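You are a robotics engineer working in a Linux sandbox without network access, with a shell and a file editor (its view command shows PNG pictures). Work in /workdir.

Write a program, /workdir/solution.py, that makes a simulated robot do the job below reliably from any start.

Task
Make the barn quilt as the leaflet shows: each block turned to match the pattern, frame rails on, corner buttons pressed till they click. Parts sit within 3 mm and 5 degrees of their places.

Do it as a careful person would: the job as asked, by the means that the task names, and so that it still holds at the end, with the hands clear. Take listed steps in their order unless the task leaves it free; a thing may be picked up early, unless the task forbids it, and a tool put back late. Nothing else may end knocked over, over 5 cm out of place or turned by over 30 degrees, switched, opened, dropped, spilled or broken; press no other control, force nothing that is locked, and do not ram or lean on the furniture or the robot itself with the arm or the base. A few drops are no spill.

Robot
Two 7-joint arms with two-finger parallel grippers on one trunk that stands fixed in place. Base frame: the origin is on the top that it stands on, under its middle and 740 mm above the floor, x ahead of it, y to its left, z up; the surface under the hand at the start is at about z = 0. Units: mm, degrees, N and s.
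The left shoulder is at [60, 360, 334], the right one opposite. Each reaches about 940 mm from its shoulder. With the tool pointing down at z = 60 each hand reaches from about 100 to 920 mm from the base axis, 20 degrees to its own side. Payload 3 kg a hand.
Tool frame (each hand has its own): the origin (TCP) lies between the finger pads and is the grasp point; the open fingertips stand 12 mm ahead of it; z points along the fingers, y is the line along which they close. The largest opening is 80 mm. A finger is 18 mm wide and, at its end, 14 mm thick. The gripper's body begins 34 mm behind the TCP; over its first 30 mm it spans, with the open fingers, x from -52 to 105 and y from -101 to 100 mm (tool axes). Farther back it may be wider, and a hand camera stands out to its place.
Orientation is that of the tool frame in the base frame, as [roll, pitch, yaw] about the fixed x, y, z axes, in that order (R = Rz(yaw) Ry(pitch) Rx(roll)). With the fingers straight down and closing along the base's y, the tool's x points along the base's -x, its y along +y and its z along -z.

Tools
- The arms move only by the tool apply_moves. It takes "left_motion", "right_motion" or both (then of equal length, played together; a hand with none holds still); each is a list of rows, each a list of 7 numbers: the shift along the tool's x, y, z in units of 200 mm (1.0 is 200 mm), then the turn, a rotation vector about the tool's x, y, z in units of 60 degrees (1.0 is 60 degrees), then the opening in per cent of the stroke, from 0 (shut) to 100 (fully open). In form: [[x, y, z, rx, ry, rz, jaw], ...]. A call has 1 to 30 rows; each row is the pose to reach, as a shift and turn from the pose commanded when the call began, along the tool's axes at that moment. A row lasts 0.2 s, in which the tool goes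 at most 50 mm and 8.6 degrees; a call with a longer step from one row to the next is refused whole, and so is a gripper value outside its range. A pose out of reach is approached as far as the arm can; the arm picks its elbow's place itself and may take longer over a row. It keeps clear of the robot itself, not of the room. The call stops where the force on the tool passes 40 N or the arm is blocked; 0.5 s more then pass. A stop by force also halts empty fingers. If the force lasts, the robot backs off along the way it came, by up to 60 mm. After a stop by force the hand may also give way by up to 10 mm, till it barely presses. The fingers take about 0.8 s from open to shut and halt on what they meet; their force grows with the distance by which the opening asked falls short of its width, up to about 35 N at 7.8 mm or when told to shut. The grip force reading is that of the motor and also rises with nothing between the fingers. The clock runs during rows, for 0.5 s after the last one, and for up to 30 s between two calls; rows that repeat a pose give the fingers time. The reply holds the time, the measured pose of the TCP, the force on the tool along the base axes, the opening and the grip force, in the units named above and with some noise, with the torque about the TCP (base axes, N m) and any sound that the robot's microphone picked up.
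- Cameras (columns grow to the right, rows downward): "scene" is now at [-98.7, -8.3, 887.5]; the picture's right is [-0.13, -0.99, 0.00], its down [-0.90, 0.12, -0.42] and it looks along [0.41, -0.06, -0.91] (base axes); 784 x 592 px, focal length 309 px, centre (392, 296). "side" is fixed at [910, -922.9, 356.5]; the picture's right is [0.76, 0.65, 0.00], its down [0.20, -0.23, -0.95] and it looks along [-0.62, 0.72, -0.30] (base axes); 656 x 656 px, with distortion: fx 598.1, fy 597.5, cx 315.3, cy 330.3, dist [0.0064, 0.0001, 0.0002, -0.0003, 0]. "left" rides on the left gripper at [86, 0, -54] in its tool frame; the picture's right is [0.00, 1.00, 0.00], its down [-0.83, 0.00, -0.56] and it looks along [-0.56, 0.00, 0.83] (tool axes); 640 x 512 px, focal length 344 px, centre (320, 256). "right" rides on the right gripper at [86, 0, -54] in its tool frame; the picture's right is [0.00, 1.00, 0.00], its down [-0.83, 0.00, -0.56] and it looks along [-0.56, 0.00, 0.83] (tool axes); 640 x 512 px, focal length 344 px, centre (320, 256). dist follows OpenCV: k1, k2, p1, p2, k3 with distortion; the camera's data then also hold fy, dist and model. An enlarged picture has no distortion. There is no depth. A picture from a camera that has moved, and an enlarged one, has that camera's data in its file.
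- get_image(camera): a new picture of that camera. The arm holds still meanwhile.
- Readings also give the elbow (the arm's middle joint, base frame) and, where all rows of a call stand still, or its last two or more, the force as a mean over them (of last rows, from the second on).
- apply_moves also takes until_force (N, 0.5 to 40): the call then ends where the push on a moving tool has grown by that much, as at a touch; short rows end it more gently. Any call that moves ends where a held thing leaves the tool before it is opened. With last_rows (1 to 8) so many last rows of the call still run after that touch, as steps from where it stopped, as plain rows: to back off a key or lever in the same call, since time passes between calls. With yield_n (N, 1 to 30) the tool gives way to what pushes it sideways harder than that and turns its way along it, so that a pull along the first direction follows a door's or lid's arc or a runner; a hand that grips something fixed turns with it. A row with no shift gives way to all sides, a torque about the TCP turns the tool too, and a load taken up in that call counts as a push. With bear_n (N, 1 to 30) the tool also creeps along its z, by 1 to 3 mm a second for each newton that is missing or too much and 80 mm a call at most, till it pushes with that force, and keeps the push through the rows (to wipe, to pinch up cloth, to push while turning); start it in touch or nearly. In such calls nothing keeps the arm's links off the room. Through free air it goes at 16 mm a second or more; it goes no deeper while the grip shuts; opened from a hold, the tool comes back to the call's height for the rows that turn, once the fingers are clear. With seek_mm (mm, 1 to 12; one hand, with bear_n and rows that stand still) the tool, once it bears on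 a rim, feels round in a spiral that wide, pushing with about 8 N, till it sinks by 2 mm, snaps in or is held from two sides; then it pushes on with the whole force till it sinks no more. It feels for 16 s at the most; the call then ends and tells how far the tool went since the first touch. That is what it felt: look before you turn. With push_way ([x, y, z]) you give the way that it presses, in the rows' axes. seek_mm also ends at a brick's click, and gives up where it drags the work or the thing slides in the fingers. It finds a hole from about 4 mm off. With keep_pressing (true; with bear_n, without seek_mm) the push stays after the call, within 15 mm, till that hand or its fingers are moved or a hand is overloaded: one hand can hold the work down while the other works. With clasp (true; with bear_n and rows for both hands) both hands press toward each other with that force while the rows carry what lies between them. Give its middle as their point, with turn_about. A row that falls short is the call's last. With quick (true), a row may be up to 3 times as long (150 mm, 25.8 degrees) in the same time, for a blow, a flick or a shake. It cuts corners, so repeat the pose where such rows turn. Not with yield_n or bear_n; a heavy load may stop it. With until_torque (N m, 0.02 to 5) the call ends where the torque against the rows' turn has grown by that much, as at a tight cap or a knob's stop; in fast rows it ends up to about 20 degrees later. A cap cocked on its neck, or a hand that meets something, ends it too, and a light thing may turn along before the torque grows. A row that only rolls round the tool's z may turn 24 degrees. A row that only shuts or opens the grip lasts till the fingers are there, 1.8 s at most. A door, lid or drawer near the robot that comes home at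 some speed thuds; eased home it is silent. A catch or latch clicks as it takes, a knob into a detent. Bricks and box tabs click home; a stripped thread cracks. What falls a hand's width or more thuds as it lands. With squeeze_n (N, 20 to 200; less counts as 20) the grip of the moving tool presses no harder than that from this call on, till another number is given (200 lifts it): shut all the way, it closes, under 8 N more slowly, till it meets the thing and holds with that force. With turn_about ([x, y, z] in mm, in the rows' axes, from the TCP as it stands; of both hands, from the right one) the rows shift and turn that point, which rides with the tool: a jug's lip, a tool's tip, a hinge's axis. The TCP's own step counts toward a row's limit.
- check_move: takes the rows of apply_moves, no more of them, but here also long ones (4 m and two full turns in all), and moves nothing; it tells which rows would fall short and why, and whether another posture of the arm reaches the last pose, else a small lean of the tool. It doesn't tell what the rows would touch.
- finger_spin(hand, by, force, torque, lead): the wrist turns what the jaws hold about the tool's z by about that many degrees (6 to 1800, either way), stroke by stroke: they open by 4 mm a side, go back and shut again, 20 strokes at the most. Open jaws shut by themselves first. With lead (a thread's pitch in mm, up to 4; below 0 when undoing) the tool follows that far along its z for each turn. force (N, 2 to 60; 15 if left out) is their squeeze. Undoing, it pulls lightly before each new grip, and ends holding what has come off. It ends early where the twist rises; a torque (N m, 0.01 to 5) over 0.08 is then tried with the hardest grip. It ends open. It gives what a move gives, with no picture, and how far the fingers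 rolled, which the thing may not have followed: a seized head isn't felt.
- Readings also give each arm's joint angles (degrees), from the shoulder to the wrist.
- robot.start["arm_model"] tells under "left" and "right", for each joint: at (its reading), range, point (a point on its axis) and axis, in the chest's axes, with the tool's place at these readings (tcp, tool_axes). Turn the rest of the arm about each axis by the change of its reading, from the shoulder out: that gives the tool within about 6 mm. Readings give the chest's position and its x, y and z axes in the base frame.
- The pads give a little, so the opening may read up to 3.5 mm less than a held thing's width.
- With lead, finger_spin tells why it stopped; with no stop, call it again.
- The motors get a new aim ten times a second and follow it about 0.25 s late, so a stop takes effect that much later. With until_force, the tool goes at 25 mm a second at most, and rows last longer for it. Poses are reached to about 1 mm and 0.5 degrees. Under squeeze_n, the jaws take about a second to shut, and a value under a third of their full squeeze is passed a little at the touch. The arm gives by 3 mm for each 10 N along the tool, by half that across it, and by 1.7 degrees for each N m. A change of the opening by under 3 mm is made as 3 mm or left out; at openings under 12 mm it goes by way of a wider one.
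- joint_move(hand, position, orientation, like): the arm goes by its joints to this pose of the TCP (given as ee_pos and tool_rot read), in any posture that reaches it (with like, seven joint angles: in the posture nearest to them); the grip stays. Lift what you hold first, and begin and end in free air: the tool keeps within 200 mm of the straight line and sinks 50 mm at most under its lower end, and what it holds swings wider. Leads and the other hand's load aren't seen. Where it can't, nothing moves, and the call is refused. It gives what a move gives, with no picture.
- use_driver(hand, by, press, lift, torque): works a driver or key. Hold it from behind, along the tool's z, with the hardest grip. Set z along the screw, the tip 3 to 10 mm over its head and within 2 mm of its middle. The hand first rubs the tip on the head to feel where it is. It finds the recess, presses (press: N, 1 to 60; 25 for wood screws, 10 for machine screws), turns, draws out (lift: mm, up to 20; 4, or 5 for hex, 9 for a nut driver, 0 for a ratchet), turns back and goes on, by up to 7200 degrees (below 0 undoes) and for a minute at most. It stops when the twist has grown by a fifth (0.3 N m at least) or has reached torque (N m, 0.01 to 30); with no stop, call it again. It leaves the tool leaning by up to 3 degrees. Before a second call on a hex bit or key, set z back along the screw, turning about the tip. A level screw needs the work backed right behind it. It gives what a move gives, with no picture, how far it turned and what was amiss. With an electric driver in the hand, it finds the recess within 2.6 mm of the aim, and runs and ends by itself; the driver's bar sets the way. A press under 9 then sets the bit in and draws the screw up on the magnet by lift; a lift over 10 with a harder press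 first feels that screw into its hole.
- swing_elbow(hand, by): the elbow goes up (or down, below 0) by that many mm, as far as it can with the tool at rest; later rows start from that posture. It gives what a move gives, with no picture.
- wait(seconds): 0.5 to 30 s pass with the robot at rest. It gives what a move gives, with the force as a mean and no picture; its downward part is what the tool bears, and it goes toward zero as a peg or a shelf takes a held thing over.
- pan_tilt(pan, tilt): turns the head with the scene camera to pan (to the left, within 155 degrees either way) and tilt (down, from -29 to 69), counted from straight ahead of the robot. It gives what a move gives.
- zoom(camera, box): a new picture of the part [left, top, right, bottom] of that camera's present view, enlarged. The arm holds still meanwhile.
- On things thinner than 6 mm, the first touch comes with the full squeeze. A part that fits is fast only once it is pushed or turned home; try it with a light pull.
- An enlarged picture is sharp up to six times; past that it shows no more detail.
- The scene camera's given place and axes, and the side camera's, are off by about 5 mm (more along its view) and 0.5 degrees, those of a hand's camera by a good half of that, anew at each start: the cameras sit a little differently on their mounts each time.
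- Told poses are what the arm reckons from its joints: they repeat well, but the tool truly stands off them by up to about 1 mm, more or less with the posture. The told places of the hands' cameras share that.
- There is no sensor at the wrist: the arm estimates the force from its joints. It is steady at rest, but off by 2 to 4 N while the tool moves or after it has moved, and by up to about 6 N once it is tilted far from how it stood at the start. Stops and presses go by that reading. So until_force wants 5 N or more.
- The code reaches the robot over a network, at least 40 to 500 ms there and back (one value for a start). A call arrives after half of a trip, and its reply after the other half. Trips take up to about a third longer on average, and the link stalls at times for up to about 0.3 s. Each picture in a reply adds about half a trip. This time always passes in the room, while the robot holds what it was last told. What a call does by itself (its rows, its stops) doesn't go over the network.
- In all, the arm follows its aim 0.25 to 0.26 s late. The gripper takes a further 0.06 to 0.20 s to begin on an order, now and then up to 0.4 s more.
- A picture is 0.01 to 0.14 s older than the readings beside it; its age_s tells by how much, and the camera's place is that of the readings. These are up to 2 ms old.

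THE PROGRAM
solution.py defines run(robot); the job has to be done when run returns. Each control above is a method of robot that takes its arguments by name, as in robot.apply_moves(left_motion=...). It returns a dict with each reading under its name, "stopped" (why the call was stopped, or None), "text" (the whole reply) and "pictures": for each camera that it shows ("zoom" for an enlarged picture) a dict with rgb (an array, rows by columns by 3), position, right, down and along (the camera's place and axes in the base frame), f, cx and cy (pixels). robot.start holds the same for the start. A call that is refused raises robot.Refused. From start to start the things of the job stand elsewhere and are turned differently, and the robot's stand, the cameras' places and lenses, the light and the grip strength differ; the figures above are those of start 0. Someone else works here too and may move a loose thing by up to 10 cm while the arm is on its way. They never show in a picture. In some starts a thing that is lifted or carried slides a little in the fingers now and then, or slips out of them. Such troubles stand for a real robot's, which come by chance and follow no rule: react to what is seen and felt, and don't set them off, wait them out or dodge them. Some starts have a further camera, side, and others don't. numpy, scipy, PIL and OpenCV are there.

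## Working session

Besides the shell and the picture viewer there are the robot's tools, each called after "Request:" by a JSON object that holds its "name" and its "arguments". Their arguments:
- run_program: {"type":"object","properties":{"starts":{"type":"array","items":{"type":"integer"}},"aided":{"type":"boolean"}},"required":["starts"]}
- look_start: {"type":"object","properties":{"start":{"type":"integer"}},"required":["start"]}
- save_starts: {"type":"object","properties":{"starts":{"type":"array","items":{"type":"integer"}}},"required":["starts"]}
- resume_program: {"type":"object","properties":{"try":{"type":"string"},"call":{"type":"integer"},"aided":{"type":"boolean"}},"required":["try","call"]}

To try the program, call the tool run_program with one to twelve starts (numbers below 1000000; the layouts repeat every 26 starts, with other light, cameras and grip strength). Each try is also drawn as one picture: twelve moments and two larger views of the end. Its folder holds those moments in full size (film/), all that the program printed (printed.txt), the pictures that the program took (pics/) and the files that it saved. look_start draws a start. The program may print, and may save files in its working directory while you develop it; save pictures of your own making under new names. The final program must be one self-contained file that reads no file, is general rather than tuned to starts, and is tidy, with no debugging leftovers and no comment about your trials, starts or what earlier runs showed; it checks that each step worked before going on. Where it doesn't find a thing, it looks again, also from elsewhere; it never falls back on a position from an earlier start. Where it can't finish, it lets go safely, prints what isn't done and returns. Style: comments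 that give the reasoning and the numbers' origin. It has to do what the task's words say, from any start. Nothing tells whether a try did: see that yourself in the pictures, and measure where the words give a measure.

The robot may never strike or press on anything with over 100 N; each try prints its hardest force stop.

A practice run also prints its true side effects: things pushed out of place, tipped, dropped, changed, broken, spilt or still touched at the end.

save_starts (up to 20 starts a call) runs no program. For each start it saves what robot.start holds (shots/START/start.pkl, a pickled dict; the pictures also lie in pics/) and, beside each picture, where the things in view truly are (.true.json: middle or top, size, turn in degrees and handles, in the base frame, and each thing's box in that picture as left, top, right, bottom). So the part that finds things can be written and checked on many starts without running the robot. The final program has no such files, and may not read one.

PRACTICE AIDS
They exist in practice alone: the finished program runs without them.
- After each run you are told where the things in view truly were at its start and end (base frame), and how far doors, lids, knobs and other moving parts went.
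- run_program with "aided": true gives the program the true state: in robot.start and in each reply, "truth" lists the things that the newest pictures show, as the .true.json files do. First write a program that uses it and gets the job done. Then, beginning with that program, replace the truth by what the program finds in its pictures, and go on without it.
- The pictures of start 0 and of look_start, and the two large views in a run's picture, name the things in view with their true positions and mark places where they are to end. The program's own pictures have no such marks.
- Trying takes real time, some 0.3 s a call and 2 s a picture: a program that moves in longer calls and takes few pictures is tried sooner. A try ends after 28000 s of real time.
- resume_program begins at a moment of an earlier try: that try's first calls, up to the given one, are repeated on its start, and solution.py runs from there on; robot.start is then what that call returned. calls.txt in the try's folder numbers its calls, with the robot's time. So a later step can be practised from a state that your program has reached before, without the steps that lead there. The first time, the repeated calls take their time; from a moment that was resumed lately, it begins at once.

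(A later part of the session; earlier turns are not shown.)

```bash
cd /workdir; sed -n 1,330p src/i_job.py
```

```text
# ------------------------------------------------------------------- getting about and looking

# Folded postures to wait in; the first joint is chosen for the table at hand.
FOLDS = np.array([(0, -55, 0, -150, 0, 95, 20), (0, -10, 0, -125, 0, 115, 0)], float)


class Scout:
    """Moves the empty hands and keeps the map.  One arm works at a time; the other is parked."""

    def __init__(self, robot):
        self.rig, self.map = Rig(robot), None
        self.parking = {}
        self.main = None      # the hand that builds

    def say(self, text):
        print(f"{self.rig.reading['time_s']:.0f} s: {text}")

    def motion(self, hand):
        """The arm's freedom with the other one parked, or as it stands if it has no parking yet."""
        other = self.parking.get(OTHER[hand], self.rig.posture(OTHER[hand]))
        return Motion(hand, self.map.room, other, self.rig.refused[hand])

    def rise(self, hand):
        """Bring a hand that is near the table up into free air."""
        rig = self.rig
        tool = rig.tool(hand)
        lowest = apply(tool, EMPTY_HAND)[:, 2].min()
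        if lowest < FREE_AIR + 10:
            lift = max(self.map.ground().top + 5 - lowest, 0)
            way = self.motion(hand).way_out(rig.posture(hand), tool, finger_points(rig.width(hand))[::2], lift)
            rig.move(hand, way[0] if way else [shift(z=lift) @ tool])
        if rig.openings[hand] > AJAR:
            rig.jaws(hand, AJAR)

    def travel(self, hand, q):
        rig = self.rig
        if apart(hand, rig.posture(hand), q) > 8:
            self.park(OTHER[hand])
            self.rise(hand)
            route = self.motion(hand).route(rig.posture(hand), q)
            if route is None:
                rig.refused[hand].append(tool_at(hand, q))
                raise Setback(f"there is no way for the {hand} arm")
            rig.swing(hand, route)

    def park(self, hand):
        if apart(hand, self.rig.posture(hand), self.parking[hand]) > 80:
            self.rise(hand)
            route = self.motion(hand).route(self.rig.posture(hand), self.parking[hand])
            if route is None:
                raise Setback(f"there is no way for the {hand} arm")
            self.rig.swing(hand, route)

    def choose_parking(self, hand):
        """Park where the arm neither hides the table from the head camera nor stands over it."""
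        rig, room = self.rig, self.map.room
        spots = apply(room.table, lattice(np.linspace(-0.7, 0.6, 12), np.linspace(-0.8, 0.8, 20), [0]) * [*room.half, 0])
        rays = room.eye + np.linspace(0.1, 1, 20)[:, None] * (spots - room.eye)[:, None]
        columns = spots[:, None] + lattice([0], [0], (300, 400, 500, 600))

        def cost(q):
            balls = ball_centres(link_frames(hand, q))
            return ((ball_gaps(rays, balls, BALL_RADIUS).min(1) < 0).mean() + abs(q[0] - rig.posture(hand)[0]) / 4000
                    + (ball_gaps(columns, balls, BALL_RADIUS).min(1) < 100).mean())

        options = np.array([fold + [azimuth, *[0] * 6] for fold in FOLDS for azimuth in range(-150, 151, 25)])
        options = options[self.motion(hand).in_free_air(options).min(1) > 25]
        for q in sorted(options, key=cost):
            route = self.motion(hand).route(rig.posture(hand), q)
            if route:
                rig.swing(hand, route)
                self.parking[hand] = q
                return
        self.parking[hand] = rig.posture(hand)

    def hand_view(self, hand):
        view = self.rig.look(hand)
        self.map.hide_fixtures(view)
        return view

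    def look(self, hand):
        """Update the map from a hand camera; gives the things that it showed."""
        view = self.hand_view(hand)
        fit = self.map.track_board(view)
        return self.map.observe(view, SIGHT) + [self.map.board] * bool(fit)

    def views_round(self, hand, point, distance, tilts):
        """Views of a point from three sides, as far apart as may be; none if it is out of reach."""
        stands = self.motion(hand).viewpoints(point, distance, tilts)[:16]
        trio = max(itertools.combinations(stands, 3), default=(), key=lambda trio: sum(
            min(abs(wrap(a[1] - b[1])), 100) ** 0.5 for a, b in itertools.combinations(trio, 2)))
        views = []
        for q, _ in sorted(trio, key=lambda stand: stand[0][6]):
            self.travel(hand, q)
            views.append(self.hand_view(hand))
        return views

    def calibrate(self, hand):
        """Find a hand camera's true mount from views of the board, if the hand gets there."""
        camera, board = self.rig.cameras[hand], self.map.board
        views = [] if camera.calibrated else self.views_round(hand, board.T[:3, 3] + [0, 0, STUD_TOP], 215, (10, 30))
        if views and not calibrate(camera, views, board):
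            self.map.stale = True
            raise Setback(f"the {hand} camera did not find the board")

    def head_views(self):
        """The whole table from the head, then six enlarged pieces of it, with the arms parked."""
        room = self.map.room
        for hand in SHOULDERS:
            self.park(hand)
        whole = self.rig.look("scene")
        middles = apply(room.table, lattice((-0.4, 0.35), (-0.57, 0, 0.57), [0]) * [*room.half, 0])
        views = [whole] + [self.rig.zoom(whole, middle, 290) for middle in middles]
        for view in views:
            self.map.hide_fixtures(view)
        return views

    def prepare(self):
        """Clear the view, map the table and calibrate the cameras against the board."""
        rig = self.rig
        if self.map is None:
            self.map = Map(Room(rig.look("scene")))
        for hand in SHOULDERS:
            if hand not in self.parking:      # the hands may start beside the top of the leaflet
                rig.move(hand, [shift(z=max(LEAFLET_TOP + 110 - rig.tool(hand)[2, 3], 1)) @ rig.tool(hand)], opening=AJAR)
                self.choose_parking(hand)
        x, y = self.map.room.table[:2, 3]
        rig.call(rig.robot.pan_tilt, pan=float(np.degrees(np.arctan2(y, x + 100))), tilt=66)
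        views = self.head_views()
        self.map.survey(views)
        from_head = self.map.board.T
        main = min(SHOULDERS, key=lambda hand: gap(shift(*SHOULDERS[hand]), from_head))
        self.calibrate(main)
        # The head camera's error of up to 10 mm is much the same all over the table.
        error = self.map.board.T[:3, 3] - from_head[:3, 3]
        if np.linalg.norm(error) < 18:
            rig.cameras["scene"].mount[:3, 3] += error @ views[0].told[:3, :3]
            self.map.survey(views)
        self.main = main

    def hands_for(self, point):
        """The hands in the order in which to send them to a point; the builder has a head start."""
        return sorted(SHOULDERS, key=lambda hand: np.linalg.norm(point[:2] - SHOULDERS[hand]) - 200 * (hand == self.main))

    def find_near(self, kind, point):
        """Look closely for a part that is not on the map, however it lies; tells whether one is there."""
        point = np.r_[point[:2], 15]
        for hand in self.hands_for(point):
            self.calibrate(hand)
            views = self.views_round(hand, point, STRAY_SIGHT, (-8, 10, 30))      # slanting views tell heights best
            if views:
                for view in views:
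                    self.map.track_board(view)
                T = find_stray([self.map.news(view, kind) for view in views], kind, self.map.area_near(point, 150), self.map.ground())
                print("stray", kind.name, T is not None and (T[:3, 3], lean_of(T), yaw_of(T)))
                if T is not None:
                    self.map.add_found(Part(kind, T, STRAY_SIGHT / views[0].focal))
                for view in views:
                    self.map.observe(view, SIGHT)
                return T is not None
        return False

    def search(self, kind):
        """Look until every part of a kind is accounted for: from the head, then with a hand at
        whatever has its colours and wherever the head can't see."""
        views = self.head_views()
        self.map.survey(views)
        for spot in self.map.odd_spots(views[1:], kind)[:4]:
            if self.map.lacks(kind):
                self.find_near(kind, spot)
        for _ in range(12):
            spot = self.map.blind_spot(self.map.board.T[:3, 3])
            if spot is None or not self.map.lacks(kind):
                break
            self.map.give_up_on(spot)
            for hand in self.hands_for(spot):
                stands = [q for q, _ in self.motion(hand).viewpoints(spot, 260)[:8]]
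                if stands:
                    self.travel(hand, min(stands, key=lambda q: effort(q, self.rig.posture(hand))))
                    self.look(hand)
                    break


# --------------------------------------------------------------------- taking and setting down

OVER_QUILT = QUILT_TOP + 3      # the last look at a held part has its underside this high


class Handler(Scout):
    """Takes things and sets them down, and checks each stage of that."""

    def __init__(self, robot):
        super().__init__(robot)
        self.holding = None      # the plan whose thing the fingers have closed on
        self.in_doubt = None     # the part that has left the map and is not yet known to be down

    def take(self, make_plan):
        """Go to the thing of a plan, measure it from near by and grip it.  make_plan gives the
        best plan for what is known at the time.  Gives the plan that was followed, or None."""
        rig, plan = self.rig, make_plan()
        if plan is None:
            return None
        hand = plan.hand
        self.calibrate(hand)
        for _ in range(3):
            self.travel(hand, plan.entry)
            self.look(hand)
            plan = make_plan()
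            if plan is None:
                return None
            if apart(hand, plan.entry, rig.posture(hand)) < 25:
                break
        else:
            self.travel(hand, plan.entry)
        thing, before = plan.thing, plan.thing.T
        rig.jaws(hand, plan.opening)
        rig.move(hand, [shift(z=HOVER) @ before @ plan.grasp])
        # Someone may have moved it meanwhile, so it is measured once more just before the grip.
        there = thing in self.look(hand) or thing in self.map.parts and thing.blur < CLOSE_UP
        if not there or gap(thing.T, before) > 10 or angle_between(thing.T, before) > 8:
            raise Setback("the thing is not where it was")
        grip = thing.T @ plan.grasp
        if self.map.ground([thing]).headroom(grip, hand_points(plan.opening - 3)) < -1:
            raise Setback("there is no room for the fingers")
        rig.confirm(hand, [grip] + plan.way)
        if gap(rig.tool(hand), grip) > 1.5:
            rig.move(hand, [shift(z=HOVER) @ grip])
        if thing in self.map.parts:
            self.map.parts.remove(thing)
            self.in_doubt = thing
        if rig.feel(hand, grip, 8, 4.0):
            rig.refused[hand].append(grip)
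            raise Setback("the fingers met something on the way down")
        self.holding = plan
        rig.jaws(hand, 0)
        self.check_grip()
        return plan

    def gripping(self):
        """The pads give, so the opening may read up to 3.5 mm under the width of what is held."""
        return -4 < self.rig.width(self.holding.hand) - self.holding.width < 2

    def check_grip(self):
        if not self.gripping():
            raise Setback("the fingers don't hold what they should")

    def held_pose(self):
        return self.rig.tool(self.holding.hand) @ inverse(self.holding.grasp)

    def measure_held(self):
        """Correct the grasp to what the hand camera shows; gives the board's fit in the same
        picture, or None.  The pads fix a part across them; between them it can slide and pitch."""
        plan = self.holding
        kind, view, guess = plan.thing.kind, self.rig.look(plan.hand), self.held_pose()
        self.check_grip()
        axes = np.kron(np.eye(2), turn(2, heading(plan.grasp))[:3, :3])
        fit, slid = (Fit([view], guess, kind.pieces, axes @ prior @ axes.T, spans) for prior, spans in (
            (doubt([1, 1, 0.7], [0.5, 0.3, 0.5]), (2.5, 1.5)), (doubt([4, 1, 4], [0.7, 4, 0.7]), (9, 4, 1.5))))
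        print("held counts", fit.count, slid.count, fit.visible, step_of(inverse(fit.T) @ slid.T) * [1, 1, 1, 57, 57, 57])
        if slid.count > 1.15 * fit.count + 2:      # stray edges must not pass for a slide
            fit = slid
        if fit.share > 0.3:      # else it has no outline against its background, and touch must tell
            plan.grasp = inverse(fit.T) @ self.rig.tool(plan.hand)
        view.hide(apply(self.held_pose(), kind.corners * [1.06, 1.06, 1]))
        self.map.hide_fixtures(view)
        return self.map.track_board(view)

    def let_go(self, height):
        """Open by 5 mm a side, which the neighbours leave room for, and go up by so much."""
        plan = self.holding
        if self.in_doubt:
            self.in_doubt.T = self.held_pose()
        self.rig.jaws(plan.hand, min(max(self.rig.width(plan.hand), plan.width - 1) + 11, STROKE))
        self.holding = None
        self.rig.move(plan.hand, [shift(z=height) @ self.rig.tool(plan.hand)])

    def way_to(self, goal):
        """A new way for the held part from where it is, or None."""
        plan, hand = self.holding, self.holding.hand
        found = carry_way(self.motion(hand), self.map.ground(), self.rig.posture(hand),
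                          Part(plan.thing.kind, self.held_pose()), plan.width, plan.grasp, goal)
        return found and found[0]

    def carry(self, way):
        """Follow a way up to where it goes straight down."""
        last = min(k for k, T in enumerate(way) if gap(T, way[-1]) < 0.5 and angle_between(T, way[-1]) < 0.5)
        self.rig.move(self.holding.hand, way[:last + 1], stride=20)
        self.check_grip()

    def set_aside(self, goal, way):
        rig, plan = self.rig, self.holding
        part = plan.thing
        self.carry(way)
        if not part.toppled():
            self.measure_held()
        end = goal @ plan.grasp
        end = shift(z=release_lift(self.map.ground(), end, plan.width)) @ end
        rig.move(plan.hand, [shift(z=OVER_QUILT) @ end])
        rig.feel(plan.hand, end, 8, 2.5)
        self.check_grip()
        self.let_go(HOVER)
        if not part.astray():      # else it has yet to fall onto its face, and is looked for
            self.map.add_found(Part(part.kind, part.T, np.inf))
            self.in_doubt = None
        self.say(f"the {plan.hand} hand has set a {part.kind.name} aside")

    def put_down(self):
        """Bring a part that can't go where it was meant to onto the bare table, or else lower it
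        where it is."""
        rig, plan = self.rig, self.holding
        part = Part(plan.thing.kind, self.held_pose())
        goals = [(plan.thing.T, 1.5, None)] + self.map.free_spots(part, self.main, ())
        for goal, _, _ in sorted(goals, key=lambda goal: goal[1])[:30] * (not plan.abandoned):
            way = self.way_to(goal)
            if way:
                plan.abandoned = True
                return self.set_aside(goal, way)
        rig.feel(plan.hand, shift(z=-part.corners()[:, 2].min()) @ rig.tool(plan.hand), 7, 2.5)
        self.let_go(HOVER)

    def line_up(self):
        """Bring the held part over its place, seen in the same picture as the part itself, so
        that the errors of arm and camera cancel.  Gives the tool's pose for letting go."""
        rig, plan, board = self.rig, self.holding, self.map.board
        hand, kind, goal, height = plan.hand, plan.thing.kind, plan.goal, 0.0
        on_board = inverse(board.T) @ kind.nearest_turn(board.T @ plan.place.on_board, goal)
        for _ in range(7):
            fit = self.measure_held()
```

```bash
cd /workdir; sed -n 330,620p src/i_job.py
```

```text
            fit = self.measure_held()
            before, goal, height = goal, board.T @ on_board, fit.T[2, 3] if fit else height
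            if gap(goal, before) > 12 or angle_between(goal, before) > 6:      # the board was moved
                way = self.way_to(goal)
                if way is None:
                    raise Setback("the place has gone out of reach")
                self.carry(way)
                continue
            above = shift(z=height + OVER_QUILT - BOARD_TOP) @ goal
            miss = np.abs(apply(self.held_pose(), kind.corners) - apply(above, kind.corners)).max(0)
            print("miss", miss, "grasp", plan.grasp[:3, 3], fit and (fit.share, fit.T[:3, 3], yaw_of(fit.T)))
            touched = miss.max() > 0.5 and rig.feel(hand, above @ plan.grasp, 8, 4.0)
            if touched:      # the part hangs lower than it seemed to
                plan.grasp = shift(z=np.clip(self.held_pose()[2, 3] - QUILT_TOP, 0, 8)) @ plan.grasp
                rig.move(hand, [shift(z=6) @ rig.tool(hand)])
            elif miss[2] < 4 and miss[:2].max() < 1.5:
                return shift(z=height + release_lift(self.map.ground(), goal @ plan.grasp, plan.width)) @ goal @ plan.grasp
        raise Setback(f"the {kind.name} does not line up with its place")

    def entered(self, end):
        """Friction may stop a part on the chamfer of its stud or pin; let go, it slides on."""
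        self.check_grip()
        below = QUILT_TOP - 3.5 if self.holding.thing.kind.round else STUD_TOP
        return self.held_pose()[2, 3] < below or self.rig.tool(self.holding.hand)[2, 3] < end[2, 3] + 2

    def lower_in(self):
        """Lower the held part into its place; where it catches on a rim, look again, then feel for it."""
        rig, hand = self.rig, self.holding.hand
        for by_feel in (False, True, True):
            end = self.line_up()
            above = rig.tool(hand)
            rig.feel(hand, end, 7, 1.5)
            print("down", self.held_pose()[2, 3], (end @ inverse(self.holding.grasp))[2, 3], rig.reading[hand + "_contact_force"])
            if by_feel and not self.entered(end):
                rig.seek(hand)
                print("seek", rig.reading["text"][-300:])
                rig.move(hand, [shift(z=release_lift(self.map.ground(), rig.tool(hand), self.holding.width)) @ rig.tool(hand)])
            if self.entered(end):
                return
            rig.move(hand, [above])
        raise Setback(f"the {self.holding.thing.kind.name} does not go into its place")

    def press_home(self, hand, place):
        """Press with shut fingers on the part below them, ever harder until it is down or, if it
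        is a button, clicks.  Their height tells whether it sits, and a picture which way round."""
        rig, kind, tips = self.rig, place.kind, finger_points(0)
        rig.jaws(hand, 0)
        start, seated = rig.tool(hand), BOARD_TOP + kind.height
        for force in (15, 25, 36) if kind.round else (9, 20):
            rig.feel(hand, shift(z=seated - 3 - 0.4 * force - apply(start, tips)[:, 2].min()) @ start, force, 1.2)
            height, clicked = apply(rig.tool(hand), tips)[:, 2].min() - seated, rig.heard_click()
            print("press", force, height, rig.reading[hand + "_contact_force"], clicked)
            down = abs(height) < (3 if clicked else 1.5)
            if down and (clicked or not kind.round):
                break
        rig.move(hand, [start])
        self.rise(hand)
        view, place.filled = self.hand_view(hand), down
        self.map.track_board(view)
        share = colour_share(view, kind, self.map.board.T @ place.on_board, kind.top_colours)
        print("share", share)
        if not down or share < 0.75:
            place.filled = False
            raise Setback(f"the {kind.name} does not sit in its place")
        self.in_doubt = None
        self.say(f"a {kind.name} is in place")

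    def fill(self):
        """Put the held part into its place."""
        plan = self.holding
        plan.place.pressed_again = False
        self.carry(plan.way)
        self.lower_in()
        top = self.held_pose()[2, 3] + plan.thing.kind.height
        self.let_go(top + 6 - apply(self.rig.tool(plan.hand), finger_points(0))[:, 2].min())
        self.press_home(plan.hand, plan.place)

    def press_in(self, hand, part):
        """A part that has dropped into a place only needs pressing; tells whether that was tried."""
        place = self.map.board.place_under(part)
        if place is None or place.pressed_again:
            return False
        motion, fingers, top = self.motion(hand), finger_points(AJAR)[::2], part.corners()[:, 2].max()
        starts = np.array([grasp_pose(*part.T[:2, 3], top + 8, yaw, tilt) for tilt in (0, 15, 30) for yaw in range(0, 360, 20)])
        postures, costs = motion.solve(shift(z=BOARD_TOP + part.kind.height - top - 8) @ starts, fingers)
        for k in np.argsort(costs, kind="stable")[:min(8, np.isfinite(costs).sum())]:
            entry = motion.way_out(postures[k], starts[k], fingers)
            if entry:
                self.travel(hand, entry[1])
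                self.map.parts.remove(part)
                self.in_doubt, place.pressed_again = part, True
                self.rig.move(hand, [shift(z=HOVER) @ starts[k]])
                if self.rig.feel(hand, starts[k], 8, 4.0):
                    raise Setback("the fingers met something on the way down")
                self.press_home(hand, place)
                return True
        return False

    def free_hands(self):
        if self.holding and self.in_doubt and self.gripping():
            self.put_down()
        if self.holding:
            self.let_go(HOVER)
        for hand in SHOULDERS:
            self.rise(hand)

    def recover(self):
        """After a setback: free the hands, and bring the map up to date before anything else moves."""
        self.free_hands()
        if self.in_doubt:
            part = self.in_doubt
            found = self.find_near(part.kind, part.T[:3, 3])
            self.in_doubt = None
            if not found:
                self.search(part.kind)
        if self.map.stale:
            self.map.survey(self.head_views())


# ----------------------------------------------------------------------------------- the job

PATIENCE = 20      # steps in a row without a part placed; clearing the board's way takes up to 8


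class Job(Handler):
    """Decides what to do next."""

    def __init__(self, robot):
        super().__init__(robot)
        self.board_goal = []      # where the board is to be slid, once that has been chosen

    def plan(self, hand, parts, goals, aside):
        parts = [part for part in parts if part in self.map.parts]
        if not parts or not goals:
            return None
        ground = self.map.ground(parts if aside else ())
        return plan_transfer(self.motion(hand), ground, parts, goals, aside, self.rig.posture(hand))

    def place_one(self, hand, kind):
        board = self.map.board
        plan = self.take(lambda: self.plan(hand, self.map.loose(kind), [
            (board.T @ place.on_board @ T, 0, place) for place in board.open_places(kind) for T in kind.turns], False))
        if plan:
            self.fill()
        return bool(plan)

    def move_aside(self, hand, part, shunned=()):
        plan = self.take(lambda: self.plan(hand, [part], self.map.free_spots(part, self.main, shunned), True))
        if plan:
            self.set_aside(plan.goal, plan.way)
        return bool(plan)

    def sweep(self, goal):
        """What the board covers on its way to a goal, with 8 mm to spare, and the parts in it."""
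        swept = apply(np.array([self.map.board.T, goal]), SLAB * 1.08).reshape(-1, 3)
        return swept, [part for part in self.map.parts if overlap(part.corners(), swept) > 0]

    def board_goals(self):
        """Poses of the board with every place in reach, those that mean the least work first."""
        board, motion, options = self.map.board, self.motion(self.main), []
        for x, y, spin in lattice(*[np.arange(-180, 181, 15)] * 2, (0, 12, -12, 24, -24, 40, -40)):
            goal = shift(x, y) @ board.T @ turn(2, spin)
            if 300 < motion.polar(goal)[0] < 500:
                swept, in_way = self.sweep(goal)
                if self.map.room.clearance(swept).min() > 0:
                    options.append((np.hypot(x, y) + abs(spin) + 150 * len(in_way), len(options), goal))
        for _, _, goal in sorted(options):
            # The places have to stay in reach if the slide ends a few mm off its goal.
            if all(serves(motion, shift(*off) @ goal, board.places) for off in lattice((-3, 3), (-3, 3))):
                yield goal

    def make_room(self):
        """If some places are out of the arm's reach, take a step toward sliding the bare board
        to where none is: set aside a part in its way, or slide it.  Tells whether it did."""
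        board = self.map.board
        if board.seated() or serves(self.motion(self.main), board.T, board.places):
            return False
        stuck = []
        for goal in itertools.islice(itertools.chain(self.board_goal, self.board_goals()), 25):
            self.board_goal = [goal]
            swept, in_way = self.sweep(goal)
            if not in_way:
                if self.slide_board(goal):
                    return True
            elif not any(part in stuck for part in in_way):
                if any(self.move_aside(self.main, part, [swept]) for part in in_way):
                    return True
                stuck += in_way
        return False

    def slide_board(self, goal):
        hand, board = self.main, self.map.board
        plan = self.take(lambda: plan_slide(self.motion(hand), self.map.ground(), board, goal))
        if plan:
            self.map.stale = True
            self.rig.move(hand, plan.way, stride=15)
            board.T = levelled(self.held_pose())
            self.let_go(HOVER)
            self.rise(hand)
            self.map.stale, self.board_goal = board not in self.look(hand), []
            self.say("the board is slid into easy reach")
        return bool(plan)

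    def clear_beside(self, part):
        """Set aside the nearest neighbour of a part that can be moved; tells whether one could."""
        others = [other for kind in STEPS for other in self.map.loose(kind) if other is not part and gap(other.T, part.T) < 130]
        return any(self.move_aside(hand, other) for other in sorted(others, key=lambda other: gap(other.T, part.T))
                   for hand in self.hands_for(other.T[:3, 3]))

    def step(self, kind):
        """One step toward the next place of a kind, by the simplest means that has a plan."""
        for stray in self.map.strays():
            hands = self.hands_for(stray.T[:3, 3])
            if any(means(hand, stray) for means in (self.press_in, self.move_aside) for hand in hands) or self.clear_beside(stray):
                return
        if self.make_room():
            return
        if not self.map.loose(kind):
            self.search(kind)
            if not self.map.loose(kind):
                raise Setback(f"no {kind.name} is to be seen that lies free")
        for hand in (self.main, OTHER[self.main]):
            if self.place_one(hand, kind) or any(self.move_aside(hand, part) for part in self.map.loose(kind)):
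                return
        if not any(self.clear_beside(part) for part in self.map.loose(kind)):
            self.map.stale = True
            raise Setback(f"no {kind.name} can be reached")

    def inspect(self):
        """With the arms parked, see from the head that every place shows its colours.  A part
        that doesn't is looked at from near by, like one that fell."""
        for hand in SHOULDERS:
            self.park(hand)
        board = self.map.board
        view = self.rig.zoom(self.rig.look("scene"), board.T[:3, 3], 170)
        T = Fit([view], board.T, board.pieces(view), doubt([4, 4, 1], [0.2, 0.2, 1])).T
        shares = [colour_share(view, place.kind, T @ place.on_board, place.kind.top_colours) for place in board.places]
        print("inspect", np.round(shares, 2).tolist())
        for place, share in zip(board.places, shares):
            if share < 0.6:
                place.filled, self.in_doubt = False, Part(place.kind, board.T @ place.on_board)
                raise Setback(f"a {place.kind.name} does not look right")

    def to_do(self):
        """The kinds of the parts that are not in place, in the leaflet's order."""
        return [place.kind for place in (self.map.board if self.map else Board(np.eye(4))).open_places()]

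    def build(self):
        """Tells whether the quilt was finished."""
        idle, fewest = 0, len(self.to_do())
        while idle < PATIENCE:
            try:
                if self.main is None:
                    self.prepare()
                self.recover()
                if not self.to_do():
                    self.inspect()
                    return True
                self.step(self.to_do()[0])
            except Setback as setback:
                self.say(setback)
            idle = 0 if len(self.to_do()) < fewest else idle + 1
            fewest = min(fewest, len(self.to_do()))
        return False

    def withdraw(self):
        """Put down what is held and park the arms."""
        for _ in range(4 * bool(self.parking)):
            try:
                self.free_hands()
                for hand in self.parking:
                    self.park(hand)
                return
            except Setback as setback:
                self.say(setback)


def run(robot):
    job = Job(robot)
    if job.build():
        job.say("the quilt is finished")
    else:
        job.withdraw()
        to_do = job.to_do()
        job.say("not done: " + (", ".join(f"{to_do.count(kind)} x {kind.name}" for kind in STEPS if kind in to_do) or "the last check"))
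```

```bash
cd /workdir; cat dev/sim.py; cat dev/fake.py; cat dev/z_debug.py
```

```text
import os;os.environ['OMP_NUM_THREADS']=os.environ['OPENBLAS_NUM_THREADS']='1'
exec(open('/workdir/dev/load.py').read());exec(open('/workdir/dev/world.py').read());exec(open('/workdir/dev/diag.py').read());exec(open('/workdir/dev/fake.py').read())
import io,contextlib,traceback,copy
cv2.setNumThreads(1)
if os.path.exists('/workdir/dev/troubles.py'): exec(open('/workdir/dev/troubles.py').read())
_step=Job.step
def snap(i,n): return pickle.load(open(f'/workdir/dev/sim/{i}_{n}.pkl','rb'))
def one(i,seed=0,trouble=None):
    f=Fake(i,seed,trouble);out=io.StringIO();t0=time.time();n=[0]
    f.start=dict(f.start,pictures={'scene':f.start['pictures']['scene']})
    for x in glob.glob(f'/workdir/dev/sim/{i}_*.pkl'): os.remove(x)
    def step(job,*a):
        n[0]+=1;print('STEP',n[0]);last,f.last=f.last,None;pickle.dump((job,a),open(f'/workdir/dev/sim/{i}_{n[0]}.pkl','wb'));f.last=last
        if n[0]>60: raise RuntimeError('too many steps')
        return _step(job,*a)
    Job.step=step
    with contextlib.redirect_stdout(out):
        try: run(f)
        except Exception: traceback.print_exc(file=out);cv2.imwrite(f'/workdir/dev/sim/{i}.png',f.last[:,:,::-1]) if f.last is not None else 0
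    Job.step=_step
    open(f'/workdir/dev/sim/{i}.txt','w').write(out.getvalue());L=out.getvalue().splitlines();notes=[];k=0
    for l in L:
        if l.startswith('STEP'): k=l[5:]
        elif re.match(r'\d+ s: ',l) and 'is in place' not in l and 'finished' not in l:
            m=l.split(': ',1)[1];a=re.match(r'the (\w)\w+ hand has set a (\w)',m)
            m=a[1].upper()+a[2] if a else 'SLIDE' if 'is slid' in m else f'#{k} '+m.replace('the ','')[:34]
            if not notes or a or notes[-1].split(' ',1)[-1]!=m.split(' ',1)[-1]: notes.append(m)
    print(i,'OK' if not f.board.open_places() and 'Traceback' not in out.getvalue() else f'FAIL{17-len(f.board.open_places())}',f't={f.t:.0f} cpu={time.time()-t0:.0f} e={max([x for x in f.log if not isinstance(x,str)],default=0)}',f.minclear if f.minclear[0]<-4 else '',[x for x in f.log if isinstance(x,str)][:4] or '',', '.join(notes[:14]),L[-1][:80] if 'Traceback' in out.getvalue() and 'Setback' not in L[-1] else '',flush=True)
if __name__=='__main__':
    os.makedirs('/workdir/dev/sim',exist_ok=True)
    for i in sys.argv[1:]: one(int(i),int(os.environ.get('SEED',0)),Trouble(int(i)+100*int(os.environ.get('SEED',0))) if os.environ.get('TROUBLE') else None)
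# kinematic stand-in for the robot with a flat-shaded renderer (development only)
from scipy.spatial import ConvexHull
import time as _t
class FakeRefused(Exception): pass
def _faces(P):
    h=ConvexHull(P);out={}
    for e,s in zip(h.equations,h.simplices): out.setdefault(tuple(np.round(e,3)),set()).update(s)
    return [(np.array(e[:3]),P[list(v)]) for e,v in out.items()]
_FC={}
def faces(P):
    k=P.tobytes()
    if k not in _FC:_FC[k]=_faces(P)
    return _FC[k]
class Fake:
    Refused=FakeRefused
    def __init__(s,i,seed=0,trouble=None):
        s.start=pickle.load(open(f'/workdir/shots/{i}/start.pkl','rb'));s.room,s.board,s.parts=layout(i,seed);s.rng=rng=np.random.default_rng(seed*100+i)
        s.q=postures(s.start);s.w={h:80. for h in s.q};s.held={h:None for h in s.q};s.t=0;s.head=s.start['pictures']['scene'];s.log=[];s.calls=0;s.pics=0;s.trouble=trouble;s.minclear=(99,None)
        s.err={h:nudge(np.r_[rng.normal(0,1.7,3),rng.normal(0,.003,3)]) for h in s.q};s.err['scene']=nudge(np.r_[rng.normal(0,3,3),rng.normal(0,.004,3)])
        v=View(s.head,Camera());s.tab=np.median(v.rgb[v.labels==TABLE],0);s.hue=v.camera.table_hue;s.last=None
    def col(s,c,g): a,b=HUES[c,:2]+s.hue;return np.clip(np.array([np.exp(a),1,np.exp(b)])*(g+6)-6,0,255)
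    def reading(s,stopped=None,text=''):
        s.calls+=1;r={'stopped':stopped,'text':text,'time_s':s.t}
        for h,q in s.q.items():
            T=tool_at(h,q);r.update({h+'_ee_pos':T[:3,3].round(1).tolist(),h+'_tool_rot':Rotation.from_matrix(T[:3,:3]).as_euler('xyz',degrees=True).round(1).tolist(),h+'_width':s.w[h],h+'_joint angles':((q-ZEROS[h])*SIGNS[h]).tolist(),h+'_contact_force':[0,0,0]})
        return r
    def solids(s,without=None): return [apply(s.board.T,P) for P in s.board.solids()]*(without is not s.board)+[p.corners() for p in s.parts if p is not without]
    def hit(s,h,T):
        """how deep the hand or its load is in the ground"""
        th=s.held[h] and s.held[h][0];P=apply(T,np.r_[finger_points(s.w[h]),HAND_UNDERSIDE]);deep=-P[:,2].min()
        if th is not None and th is not s.board:
            U=T@s.held[h][1];pl=s.place_of(th.kind,U,2.2)
            if U[2,3]<-.3 or pl and U[2,3]<11.7: return 1
            if not pl: P=np.r_[P,apply(U,th.kind._rim(0,-.5)),apply(U,th.kind.top*[1,1,0])]
        P=P[P[:,2]<46]
        for S in s.solids(th) if len(P) else []:
            lo,hi=S.min(0),S.max(0);Q=P[((P>lo)&(P<hi)).all(1)]
            for x in Q:
                if cv2.pointPolygonTest(footprint(S),(float(x[0]),float(x[1])),True)>.3: deep=max(deep,hi[2]-x[2])
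        return deep
    def place_of(s,kind,U,tol):
        for pl in s.board.open_places(kind):
            G=kind.nearest_turn(s.board.T@pl.on_board,U)
            if np.abs((apply(G,kind.corners)-apply(U,kind.corners))[:,:2]).max()<tol: return pl
    def watch(s,h):
        m=Motion(h,s.room,s.q[OTHER[h]],[]);c=m.gaps(s.q[h],finger_points(s.w[h])).min()
        if c<s.minclear[0] and s.t>8: s.minclear=(round(float(c),1),round(s.t),why(m,s.q[h],finger_points(s.w[h])),[f.name for f in traceback.extract_stack()[-6:-1]],np.int32(s.q[h]).tolist(),np.int32(s.q[OTHER[h]]).tolist())
    def setq(s,h,q):
        s.q[h]=q
        if s.held[h]:
            th,G=s.held[h];th.T=tool_at(h,q)@G
            if th is s.board:
                th.T=levelled(th.T)
                if any(overlap(p.corners(),apply(th.T,SLAB))>0 for p in s.parts): s.log.append('board shoves a part')
    def jaw(s,h,w):
        T=tool_at(h,s.q[h])
        if s.held[h]:
            if w<s.w[h]+1: return
            s.drop(h)
        if w<s.w[h]:
            for p in s.parts:
                L=inverse(T)@p.T;c=apply(L,p.kind.corners);tip=apply(inverse(p.T),apply(T,finger_points(0)))
                if tip[:,2].min()<p.kind.height-2 and c[:,0].min()<0<c[:,0].max() and abs(L[1,3])<s.w[h]/2 and w<2*p.kind.half[1] and np.abs(apply(inverse(p.T),T[None,:3,3])[0,:2]).max()<p.kind.half[0]+5:
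                    d=0 if p.kind.round else wrap(heading(T)-yaw_of(p.T),90);p.T=p.T@turn(2,d);L=inverse(T)@p.T;L[1,3]=0
                    s.held[h]=(p,L);s.w[h]=2*p.kind.half[1]-.6;return
            b=inverse(s.board.T)@T
            if apply(T,finger_points(0))[:,2].min()<22 and np.abs(b[:2,3]).max()<60 and w<26: s.held[h]=(s.board,inverse(b));s.w[h]=25.4;return
        s.w[h]=w
    def drop(s,h):
        th=s.held[h][0];s.held[h]=None
        if th is s.board: return
        pl=s.place_of(th.kind,th.T,2.2) if th.T[2,3]<33 else None
        if pl:
            G=th.kind.nearest_turn(s.board.T@pl.on_board,th.T);s.log.append(round(float(np.abs((apply(G,th.kind.corners)-th.corners())[:,:2]).max()),1));pl.filled=True;s.parts.remove(th)
        else:
            z=max([S[:,2].max() for S in s.solids(th) if overlap(S,th.corners())>0],default=0)
            if th.T[2,3]-z>3 or z: s.log.append(f'fell {th.kind.name} {th.T[2,3]:.0f}->{z:.0f}')
            th.T=levelled(th.T,z)
    def poses(s,kw):
        h=[h for h in s.q if h+'_motion' in kw][0];rows=np.array(kw[h+'_motion']);assert 1<=len(rows)<=30 and rows[:,6].min()>=0 and rows[:,6].max()<=100
        T0=tool_at(h,s.q[h]);return h,T0,[T0@nudge(r[:6]*ROW_UNITS) for r in rows],rows[:,6]*.8
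    def ik(s,h,q,T):
        for k in range(3):
            q,ok=reach(h,q[None],(T@nudge(step_of(inverse(tool_at(h,q))@T)*(k>0)))[None],8);q=q[0]
            if not ok[0] or np.linalg.norm(tool_at(h,q)[:3,3]-T[:3,3])<.25: break
        return q,ok[0]
    def apply_moves(s,until_force=None,bear_n=None,seek_mm=None,push_way=None,**kw):
        if seek_mm: s.log.append('seek');return s.reading()
        h,A,P,W=s.poses(kw);s.t+=.7
        for a,b in zip([A]+P,P):
            if np.linalg.norm(a[:3,3]-b[:3,3])>50 or angle_between(a,b)>8.6: raise FakeRefused('step')
        for T,w in zip(P,W):
            d=np.linalg.norm(T[:3,3]-A[:3,3]);s.t+=max(.2,d/25 if until_force else 0)
            if len(P)==1 or abs(w-s.w[h])>1 and not s.held[h]: s.jaw(h,w)
            if s.trouble and s.trouble(s,h): return s.reading('the held thing left the tool')
            for U in between(A,T,1.0 if until_force else 10):
                if s.hit(h,U)>0 and s.hit(h,U)>s.hit(h,A):
                    if not until_force: s.log.append(f'CRASH t={s.t:.0f}')
                    q,_=s.ik(h,s.q[h],A);s.setq(h,q);return s.reading('force','heard: snap')
                A=U
            q,ok=s.ik(h,s.q[h],T)
            if not ok: s.log.append('short');return s.reading()
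            s.setq(h,q)
            if d>8: s.watch(h)
        return s.reading()
    def check_move(s,**kw):
        h,A,P,W=s.poses(kw);q=s.q[h]
        for k,T in enumerate(P):
            for U in between(A,T):
                q,ok=reach(h,q[None],U[None],8);q=q[0]
                if not ok[0]: return {'text':f'would fall short: row {k+1} ('}
            A=T
        return {'text':'every row is in reach'}
    def joint_move(s,hand,position,orientation,like):
        q=np.array(like)*SIGNS[hand]+ZEROS[hand];q0=s.q[hand];Q=q0+np.linspace(0,1,12)[:,None]*(q-q0);P=tool_at(hand,Q)[:,:3,3]
        if P[:,2].min()<min(P[0,2],P[-1,2])-50: raise FakeRefused('sinks')
        for x in Q:
            s.setq(hand,x);s.watch(hand)
            if s.hit(hand,tool_at(hand,x))>0: s.log.append('CRASH jm')
        s.t+=1.2+np.abs(q-q0).max()/60;return s.reading()
    def wait(s,seconds): s.t+=seconds+.2;return s.reading()
    def pan_tilt(s,pan,tilt):
        p=s.head;R=turn(2,pan-np.degrees(np.arctan2(p['along'][1],p['along'][0])))[:3,:3];s.head=dict(p,**{k:R@p[k] for k in('right','down','along')});return s.reading()
    def get_image(s,camera):
        if camera=='scene' and s.t<2: return {'pictures':{camera:s.head}}
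        if camera=='scene': return {'pictures':{camera:s.render(s.head,camera,(592,784))}}
        C=tool_at(camera,s.q[camera])@CAMERA
        return {'pictures':{camera:s.render(dict(position=C[:3,3],right=C[:3,0],down=C[:3,1],along=C[:3,2],f=344.,cx=320.,cy=256.),camera,(512,640))}}
    def zoom(s,camera,box):
        p=s.head;k=784/(box[2]-box[0]);assert box[0]>=0 and box[1]>=0 and box[2]<=784 and box[3]<=592
        return {'pictures':{'zoom':s.render(dict(p,f=p['f']*k,cx=(p['cx']-box[0])*k,cy=(p['cy']-box[1])*k),'scene',(592,784))}}
    def render(s,p,name,shape):
        s.pics+=1;s.t+=.3;T=pose(p['position'],Rotation.from_matrix(np.c_[p['right'],p['down'],p['along']]).as_matrix())@s.err[name];eye=T[:3,3]
        im=np.zeros((shape[0]*2,shape[1]*2,3),np.uint8);im[:]=s.col(WHITE,120);c=np.array([p['cx'],p['cy']])*2-.5
        def poly(P,col):
            L=(P-eye)@T[:3,:3];f=L[:,2]>8
            if not f.any(): return
            if not f.all():
                a,b=L[f][:,None],L[~f][None];L=np.r_[L[f],(a+(b-a)*((a[...,2:]-8)/(a[...,2:]-b[...,2:]))).reshape(-1,3)]
            u=c+2*p['f']*L[:,:2]/L[:,2:];hull=cv2.convexHull(np.float32(u))
            if np.abs(u).max()>4000:
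                a,hull=cv2.intersectConvexConvex(hull,np.float32([[-9,-9],[1600,-9],[1600,1300],[-9,1300]]))
                if hull is None or a<=0: return
            cv2.fillConvexPoly(im,np.int32(hull*16),[float(x) for x in col],shift=4)
        def solid(U,P,cl,g,side=.72):
            for n,F in faces(P):
                n=U[:3,:3]@n;F=apply(U,F)
                if n@(eye-F[0])>0: poly(F,s.col(cl,g*(1 if n[2]>.6 else side)))
        poly(np.c_[s.room.area(),np.zeros(4)],s.tab);poly(apply(s.room.leaflet,LEAFLET_SOLID),s.col(WHITE,200))
        solid(s.board.T,SLAB,WOOD,70);items=[]
        G={YELLOW:150,RED:40,BLUE:70,GREEN:75,WHITE:190}
        def part(k,U):
            solid(U,k.corners,k.colour,G[k.colour])
            if k.patch is not None: poly(apply(U,k.patch),s.col(WHITE,190))
        for pl in s.board.places:
            U=s.board.T@pl.on_board
            if pl.filled: items.append((U,lambda k=pl.kind,U=U:part(k,U)))
            else: items.append((U,lambda k=pl.kind,U=U:(solid(U,np.r_[PEGS[k],PEGS[k][PEGS[k][:,2]<PEGS[k][:,2].max()]*[1,1,0]],WOOD,135,.6))))
        items+=[(q.T,lambda q=q:part(q.kind,q.T)) for q in s.parts]
        for U,f in sorted(items,key=lambda it:(it[0][2,3]>13,-np.linalg.norm(it[0][:2,3]-eye[:2]))): f()
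        poly(circle(50,0,42),(30,30,32));poly(PLATE_MIDDLE+lattice(*[(-1,1)]*3)*PLATE_HALF,(30,30,32));poly(np.r_[POLE_FOOT+circle(18,0),POLE_FOOT+circle(18,0)+780*POLE_AXIS],(30,30,32))
        for h,q in s.q.items():
            F=link_frames(h,q)
            for b,r,l in zip(ball_centres(F),BALL_RADIUS,BALL_LINK):
                d=b-eye
                if (h!=name or l<5) and np.linalg.norm(d)>1.2*r: poly(b+circle(r,0,sides=12)[:,:2]@np.linalg.svd(d[None])[2][1:],s.col(WHITE,200))
            for sd in (1,-1): poly(apply(F[8],(lattice((-9,9),(0,14),(-8,-4 if s.held[h] else 12))+[0,s.w[h]/2,0])*[1,sd,1]),(30,30,32))
        im=cv2.resize(im,shape[::-1],interpolation=cv2.INTER_AREA);s.last=im;return dict(p,rgb=im)


# ---- development only: record every call
import pickle as _pickle, traceback as _tb, time as _time
class _Rec:
    def __init__(s, robot):
        s._r = robot; s.Refused = robot.Refused; s.start = robot.start; s.log = [('start', {}, s._strip(robot.start))]
    def _strip(s, r):
        r = dict(r); r['pictures'] = {k: {a: b for a, b in dict(p).items() if a != 'rgb'} for k, p in (r.get('pictures') or {}).items()}; return r
    def __getattr__(s, name):
        def f(**kw):
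            try: r = getattr(s._r, name)(**kw)
            except s.Refused as e:
                s.log.append((name, kw, str(e))); print('REFUSED', name, str(e)[:200]); raise
            s.log.append((name, kw, s._strip(r))); return r
        return f
_say = Scout.say
def _dump(job, text):
    _say(job, text)
    if isinstance(text, Setback) and job.map:
        rig = job.rig; robot, rig.robot = rig.robot, None; reading, rig.reading = rig.reading, robot._strip(rig.reading)
        open(f'snap{len(robot.log) - 1}.pkl', 'wb').write(_pickle.dumps(_plain(job)))
        rig.robot, rig.reading = robot, reading
def _plain(o):
    if isinstance(o, Kind): return ('KIND', o.name)
    if isinstance(o, (Scout, Rig, Map, Room, Board, Place, Part, Plan, Camera)): return ('OBJ', type(o).__name__, id(o), {k: _plain(v) for k, v in o.__dict__.items()})
    if isinstance(o, dict): return {k: _plain(v) for k, v in o.items()}
    if isinstance(o, list): return [_plain(v) for v in o]
    return o
Scout.say = _dump
_run = run
def run(robot):
    np.set_printoptions(suppress=True, precision=1, linewidth=200, legacy='1.25')
    rec = _Rec(robot); t0 = _time.time(); out = open('log.txt', 'w')
    import builtins
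    def _print(*a):
        builtins.print(f'[{len(rec.log) - 1}]', *a, file=out, flush=True)
    globals()['print'] = _print
    try: _run(rec)
    except Exception: _tb.print_exc(file=out); builtins.print(_tb.format_exc()[-400:])
    finally:
        _pickle.dump(rec.log, open('calls.pkl', 'wb')); builtins.print('real', round(_time.time() - t0), 'cpu', round(_time.process_time())); out.close()
```

```bash
cd /workdir; grep -v -E "held counts|miss |down |press |share " dev/sim/3.txt | tail -50 | cut -c1-220; cat dev/t_s.py; cat dev/diag.py; cat dev/x_drop.py; cat dev/mkdrop.py
```

```text
STEP 9
300 s: a red triangle block is in place
STEP 10
328 s: a red triangle block is in place
STEP 11
361 s: a red triangle block is in place
STEP 12
398 s: a red triangle block is in place
STEP 13
426 s: a frame rail is in place
STEP 14
457 s: a frame rail is in place
STEP 15
489 s: a frame rail is in place
STEP 16
521 s: the right hand has set a frame rail aside
STEP 17
555 s: a frame rail is in place
STEP 18
588 s: a corner button is in place
STEP 19
623 s: a corner button is in place
STEP 20
651 s: a corner button is in place
STEP 21
682 s: the right hand fell short of its aim: out of reach
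685 s: the right hand fell short of its aim: out of reach
686 s: the right hand fell short of its aim: out of reach
687 s: the right hand fell short of its aim: out of reach
688 s: the right hand fell short of its aim: out of reach
689 s: the right hand fell short of its aim: out of reach
691 s: the right hand fell short of its aim: out of reach
692 s: the right hand fell short of its aim: out of reach
693 s: the right hand fell short of its aim: out of reach
694 s: the right hand fell short of its aim: out of reach
695 s: the right hand fell short of its aim: out of reach
696 s: the right hand fell short of its aim: out of reach
697 s: the right hand fell short of its aim: out of reach
698 s: the right hand fell short of its aim: out of reach
699 s: the right hand fell short of its aim: out of reach
700 s: the right hand fell short of its aim: out of reach
702 s: the right hand fell short of its aim: out of reach
703 s: the right hand fell short of its aim: out of reach
704 s: the right hand fell short of its aim: out of reach
705 s: the right hand fell short of its aim: out of reach
706 s: the right hand fell short of its aim: out of reach
707 s: the right hand fell short of its aim: out of reach
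708 s: the right hand fell short of its aim: out of reach
709 s: the right hand fell short of its aim: out of reach
709 s: not done: 1 x corner button
exec(open('/workdir/dev/sim.py').read().split("if __name__")[0])
np.set_printoptions(suppress=True,precision=1,linewidth=200)
ims=[]
for x in sys.argv[1:]:
    i,n=x.split(':');job,a=snap(i,n)
    try: _step(job,*a)
    except Setback as e:
        print(i,n,e);p=job.holding
        if p: print(step_of(p.grasp)*[1,1,1,57,57,57],tool_at(p.hand,job.rig.posture(p.hand))[:3,3],np.int32(job.rig.posture(p.hand)))
    ims.append(job.rig.robot.last)
cv2.imwrite('/tmp/o.png',np.hstack([cv2.resize(m,(480,384)) for m in ims if m is not None])[:,:,::-1])
def why(m,q,load):
    frames=link_frames(m.hand,q);balls,tool=ball_centres(frames),frames[8];mv,w,l=balls[MOVING],balls[WRIST],apply(tool,load)
    g={'room':m.room.clearance(mv)-BALL_RADIUS[MOVING],'other':ball_gaps(mv,*m.other)-18-BALL_RADIUS[MOVING],'self':ball_gaps(w,balls[SHOULDER],BALL_RADIUS[SHOULDER])-BALL_RADIUS[WRIST]-12,'low':balls[LIMB,2]-BALL_RADIUS[LIMB]-45,'loadroom':m.room.clearance(l),'loadbase':ball_gaps(l,BASE_CENTRES,BASE_RADII)-3}
    for h,at in SHOULDERS.items(): g['keep'+h[0]]=outside(np.linalg.norm(w[:,:2]-at,axis=-1)-BASE_RADIUS,w[:,2]-BASE_TOP)-KEPT_OFF
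    C={'room':mv,'other':mv,'self':w,'keepl':w,'keepr':w}
    return {k:(int(v.min()),*([np.int32(C[k][v.argmin()]).tolist()] if k in C else [])) for k,v in g.items() if v.min()<5}
def best(m,poses,load,tags,n=4):
    res=[]
    for sw in (0,45,-45,80,-80):
        q,ok=reach(m.hand,first_guess(m.hand,poses,sw),poses,40);c=m.gaps(q,load).min(-1)
        res+=[(c[k],sw,k,q[k]) for k in np.flatnonzero(ok)]
    res.sort(key=lambda r:-r[0]);seen=set()
    for c,sw,k,q in res:
        if k in seen: continue
        seen.add(k);print('   ',m.hand,tags[k],sw,int(c),np.int32(q),why(m,q,load))
        if len(seen)>=n: break

# dev harness: in some layouts, parts are let fall on purpose to exercise the recovery
_rng = np.random.default_rng(DROP_SEED); _carry = Handler.carry; _todo = []; _inner = _run
def _run(robot):
    global _rng
    b = [t for t in robot.start['truth'] if t['name'][0] == 'q'][0]['centre']
    for c, plan in DROPS:
        if np.hypot(b[0] - c[0], b[1] - c[1]) < 1.5: _todo.extend(plan); _rng = np.random.default_rng(DROP_SEED + int(abs(b[0] * b[1])))
    print('DROPS', _todo); _inner(robot)
def _dropping(job, way):
    plan = job.holding; n = 17 - len(job.map.board.open_places())
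    if not (_todo and plan.place and n >= _todo[0][0]): return _carry(job, way)
    _, share, tilt = _todo.pop(0); last = min(k for k, T in enumerate(way) if gap(T, way[-1]) < 0.5 and angle_between(T, way[-1]) < 0.5)
    rig, hand = job.rig, plan.hand
    rig.move(hand, way[:max(2, int(share * last)) + 1], stride=20)
    try: rig.move(hand, [shift(*_rng.normal(0, 4, 2), tilt / 3 * (plan.thing.kind is RAIL)) @ rig.tool(hand) @ turn(1, tilt)])
    except Setback: pass
    print('DROP', plan.thing.kind.name, job.held_pose()[:3, 3], tilt)
    rig.jaws(hand, plan.width + 8); rig.jaws(hand, plan.width + 8)
    raise Setback('a part has been dropped for the test')
Handler.carry = _dropping
_fs = find_stray
def find_stray(*a):
    T = _fs(*a); return T
import sys;sys.path.insert(0,'/workdir/dev')
from lay import things
# usage: mkdrop.py seed "layout:n,share,tilt;..." ...
D=[]
for a in sys.argv[2:]:
    i,p=a.split(':');c=[t for t in things(int(i)) if t['name'][0]=='q'][0]['centre'][:2];D.append((c,[tuple(float(x) for x in s.split(',')) for s in p.split(';')]))
open('/workdir/solution.py','a').write(f'\nDROPS = {D}\nDROP_SEED = {sys.argv[1]}\n'+open('/workdir/dev/x_drop.py').read())
```

```bash
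cd /workdir; bash dev/build.sh; cat > /tmp/t3.py <<'E'
exec(open('/workdir/dev/sim.py').read().split("if __name__")[0])
np.set_printoptions(suppress=True,precision=1,linewidth=200)
job,a=snap(3,21)
_mv=Rig.move
def mv(s,hand,wp,**k):
    print('move',hand,len(wp),wp[-1][:3,3],s.posture(hand),[f.name for f in traceback.extract_stack()[-4:-1]])
    try: _mv(s,hand,wp,**k)
    except Setback: print('  FAIL at',s.tool(hand)[:3,3],s.posture(hand));raise
Rig.move=mv
try: _step(job,*a)
except Setback as e: print(e)
for k in range(2):
    try: job.recover()
    except Setback as e: print(e)
print(LOWEST,HIGHEST)
E
python /tmp/t3.py 2>&1 | cut -c1-220 | tail -30
```

```text
2300 solution.py
move right 1 [ 431.4 -318.8   60.9] [ -54.4    9.9   71.5 -164.2   28.4  177.9  152.4] ['step', 'place_one', 'take']
move right 26 [ 172.  -174.8   91.9] [ -39.2   24.2   41.1 -161.2   19.1  187.6  144.1] ['place_one', 'fill', 'carry']
held counts 21 21 24 [ 0.1  0.1  0.2  0.   0.  -0. ]
miss [ 0.9  1.1 25.2] grasp [-0.4 -0.2 30.8] (np.float64(0.9710144927536232), array([264.2, -94.9,   0.9]), np.float64(-4.053986827348125))
held counts 16 21 24 [ 1.4  2.8  5.6  1.2 -0.7  0. ]
miss [1.5 2.4 6.1] grasp [-1.5 -2.4 25.2] (np.float64(0.9411764705882353), array([263.9, -95.1,   0.7]), np.float64(-3.9867005242158866))
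move right 1 [ 171.9 -174.5   68.4] [ -58.5   73.7   78.3 -170.9  -87.3   99.9   98.3] ['fill', 'lower_in', 'line_up']
held counts 21 20 24 [-0.1 -0.3 -0.3 -0.1  0.1 -0. ]
miss [0.9 1.5 2.9] grasp [-0.4 -0.3 29.8] (np.float64(0.9818181818181818), array([263.9, -95.1,   0.7]), np.float64(-3.9878303553015795))
down 18.55709077926763 18.615140686768004 [0, 0, 0]
move right 1 [ 171.  -176.    69.3] [ -57.6   73.7   74.5 -170.5  -91.1  100.9   98.8] ['place_one', 'fill', 'let_go']
  FAIL at [ 171.  -176.    48.4] [ -57.6   73.7   74.5 -170.5  -91.1  100.9   98.8]
the right hand fell short of its aim: out of reach
move right 1 [ 171.  -176.    61.8] [ -57.6   73.7   74.5 -170.5  -91.1  100.9   98.8] ['recover', 'free_hands', 'rise']
move right 3 [ 170.7 -176.5  131.8] [ -59.2   73.8   77.9 -171.4  -88.2   99.8   98.2] ['views_round', 'travel', 'rise']
  FAIL at [ 170.7 -176.5   61.5] [ -59.2   73.8   77.9 -171.4  -88.2   99.8   98.2]
the right hand fell short of its aim: out of reach
move right 3 [ 170.7 -176.5  131.8] [ -59.2   73.8   77.9 -171.4  -88.2   99.8   98.2] ['recover', 'free_hands', 'rise']
  FAIL at [ 170.7 -176.5   61.5] [ -59.2   73.8   77.9 -171.4  -88.2   99.8   98.2]
the right hand fell short of its aim: out of reach
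[-161.5  -96.5 -161.5 -171.5 -161.5    3.5 -161.5] [161.5  96.5 161.5  -8.5 161.5 210.5 161.5]
```

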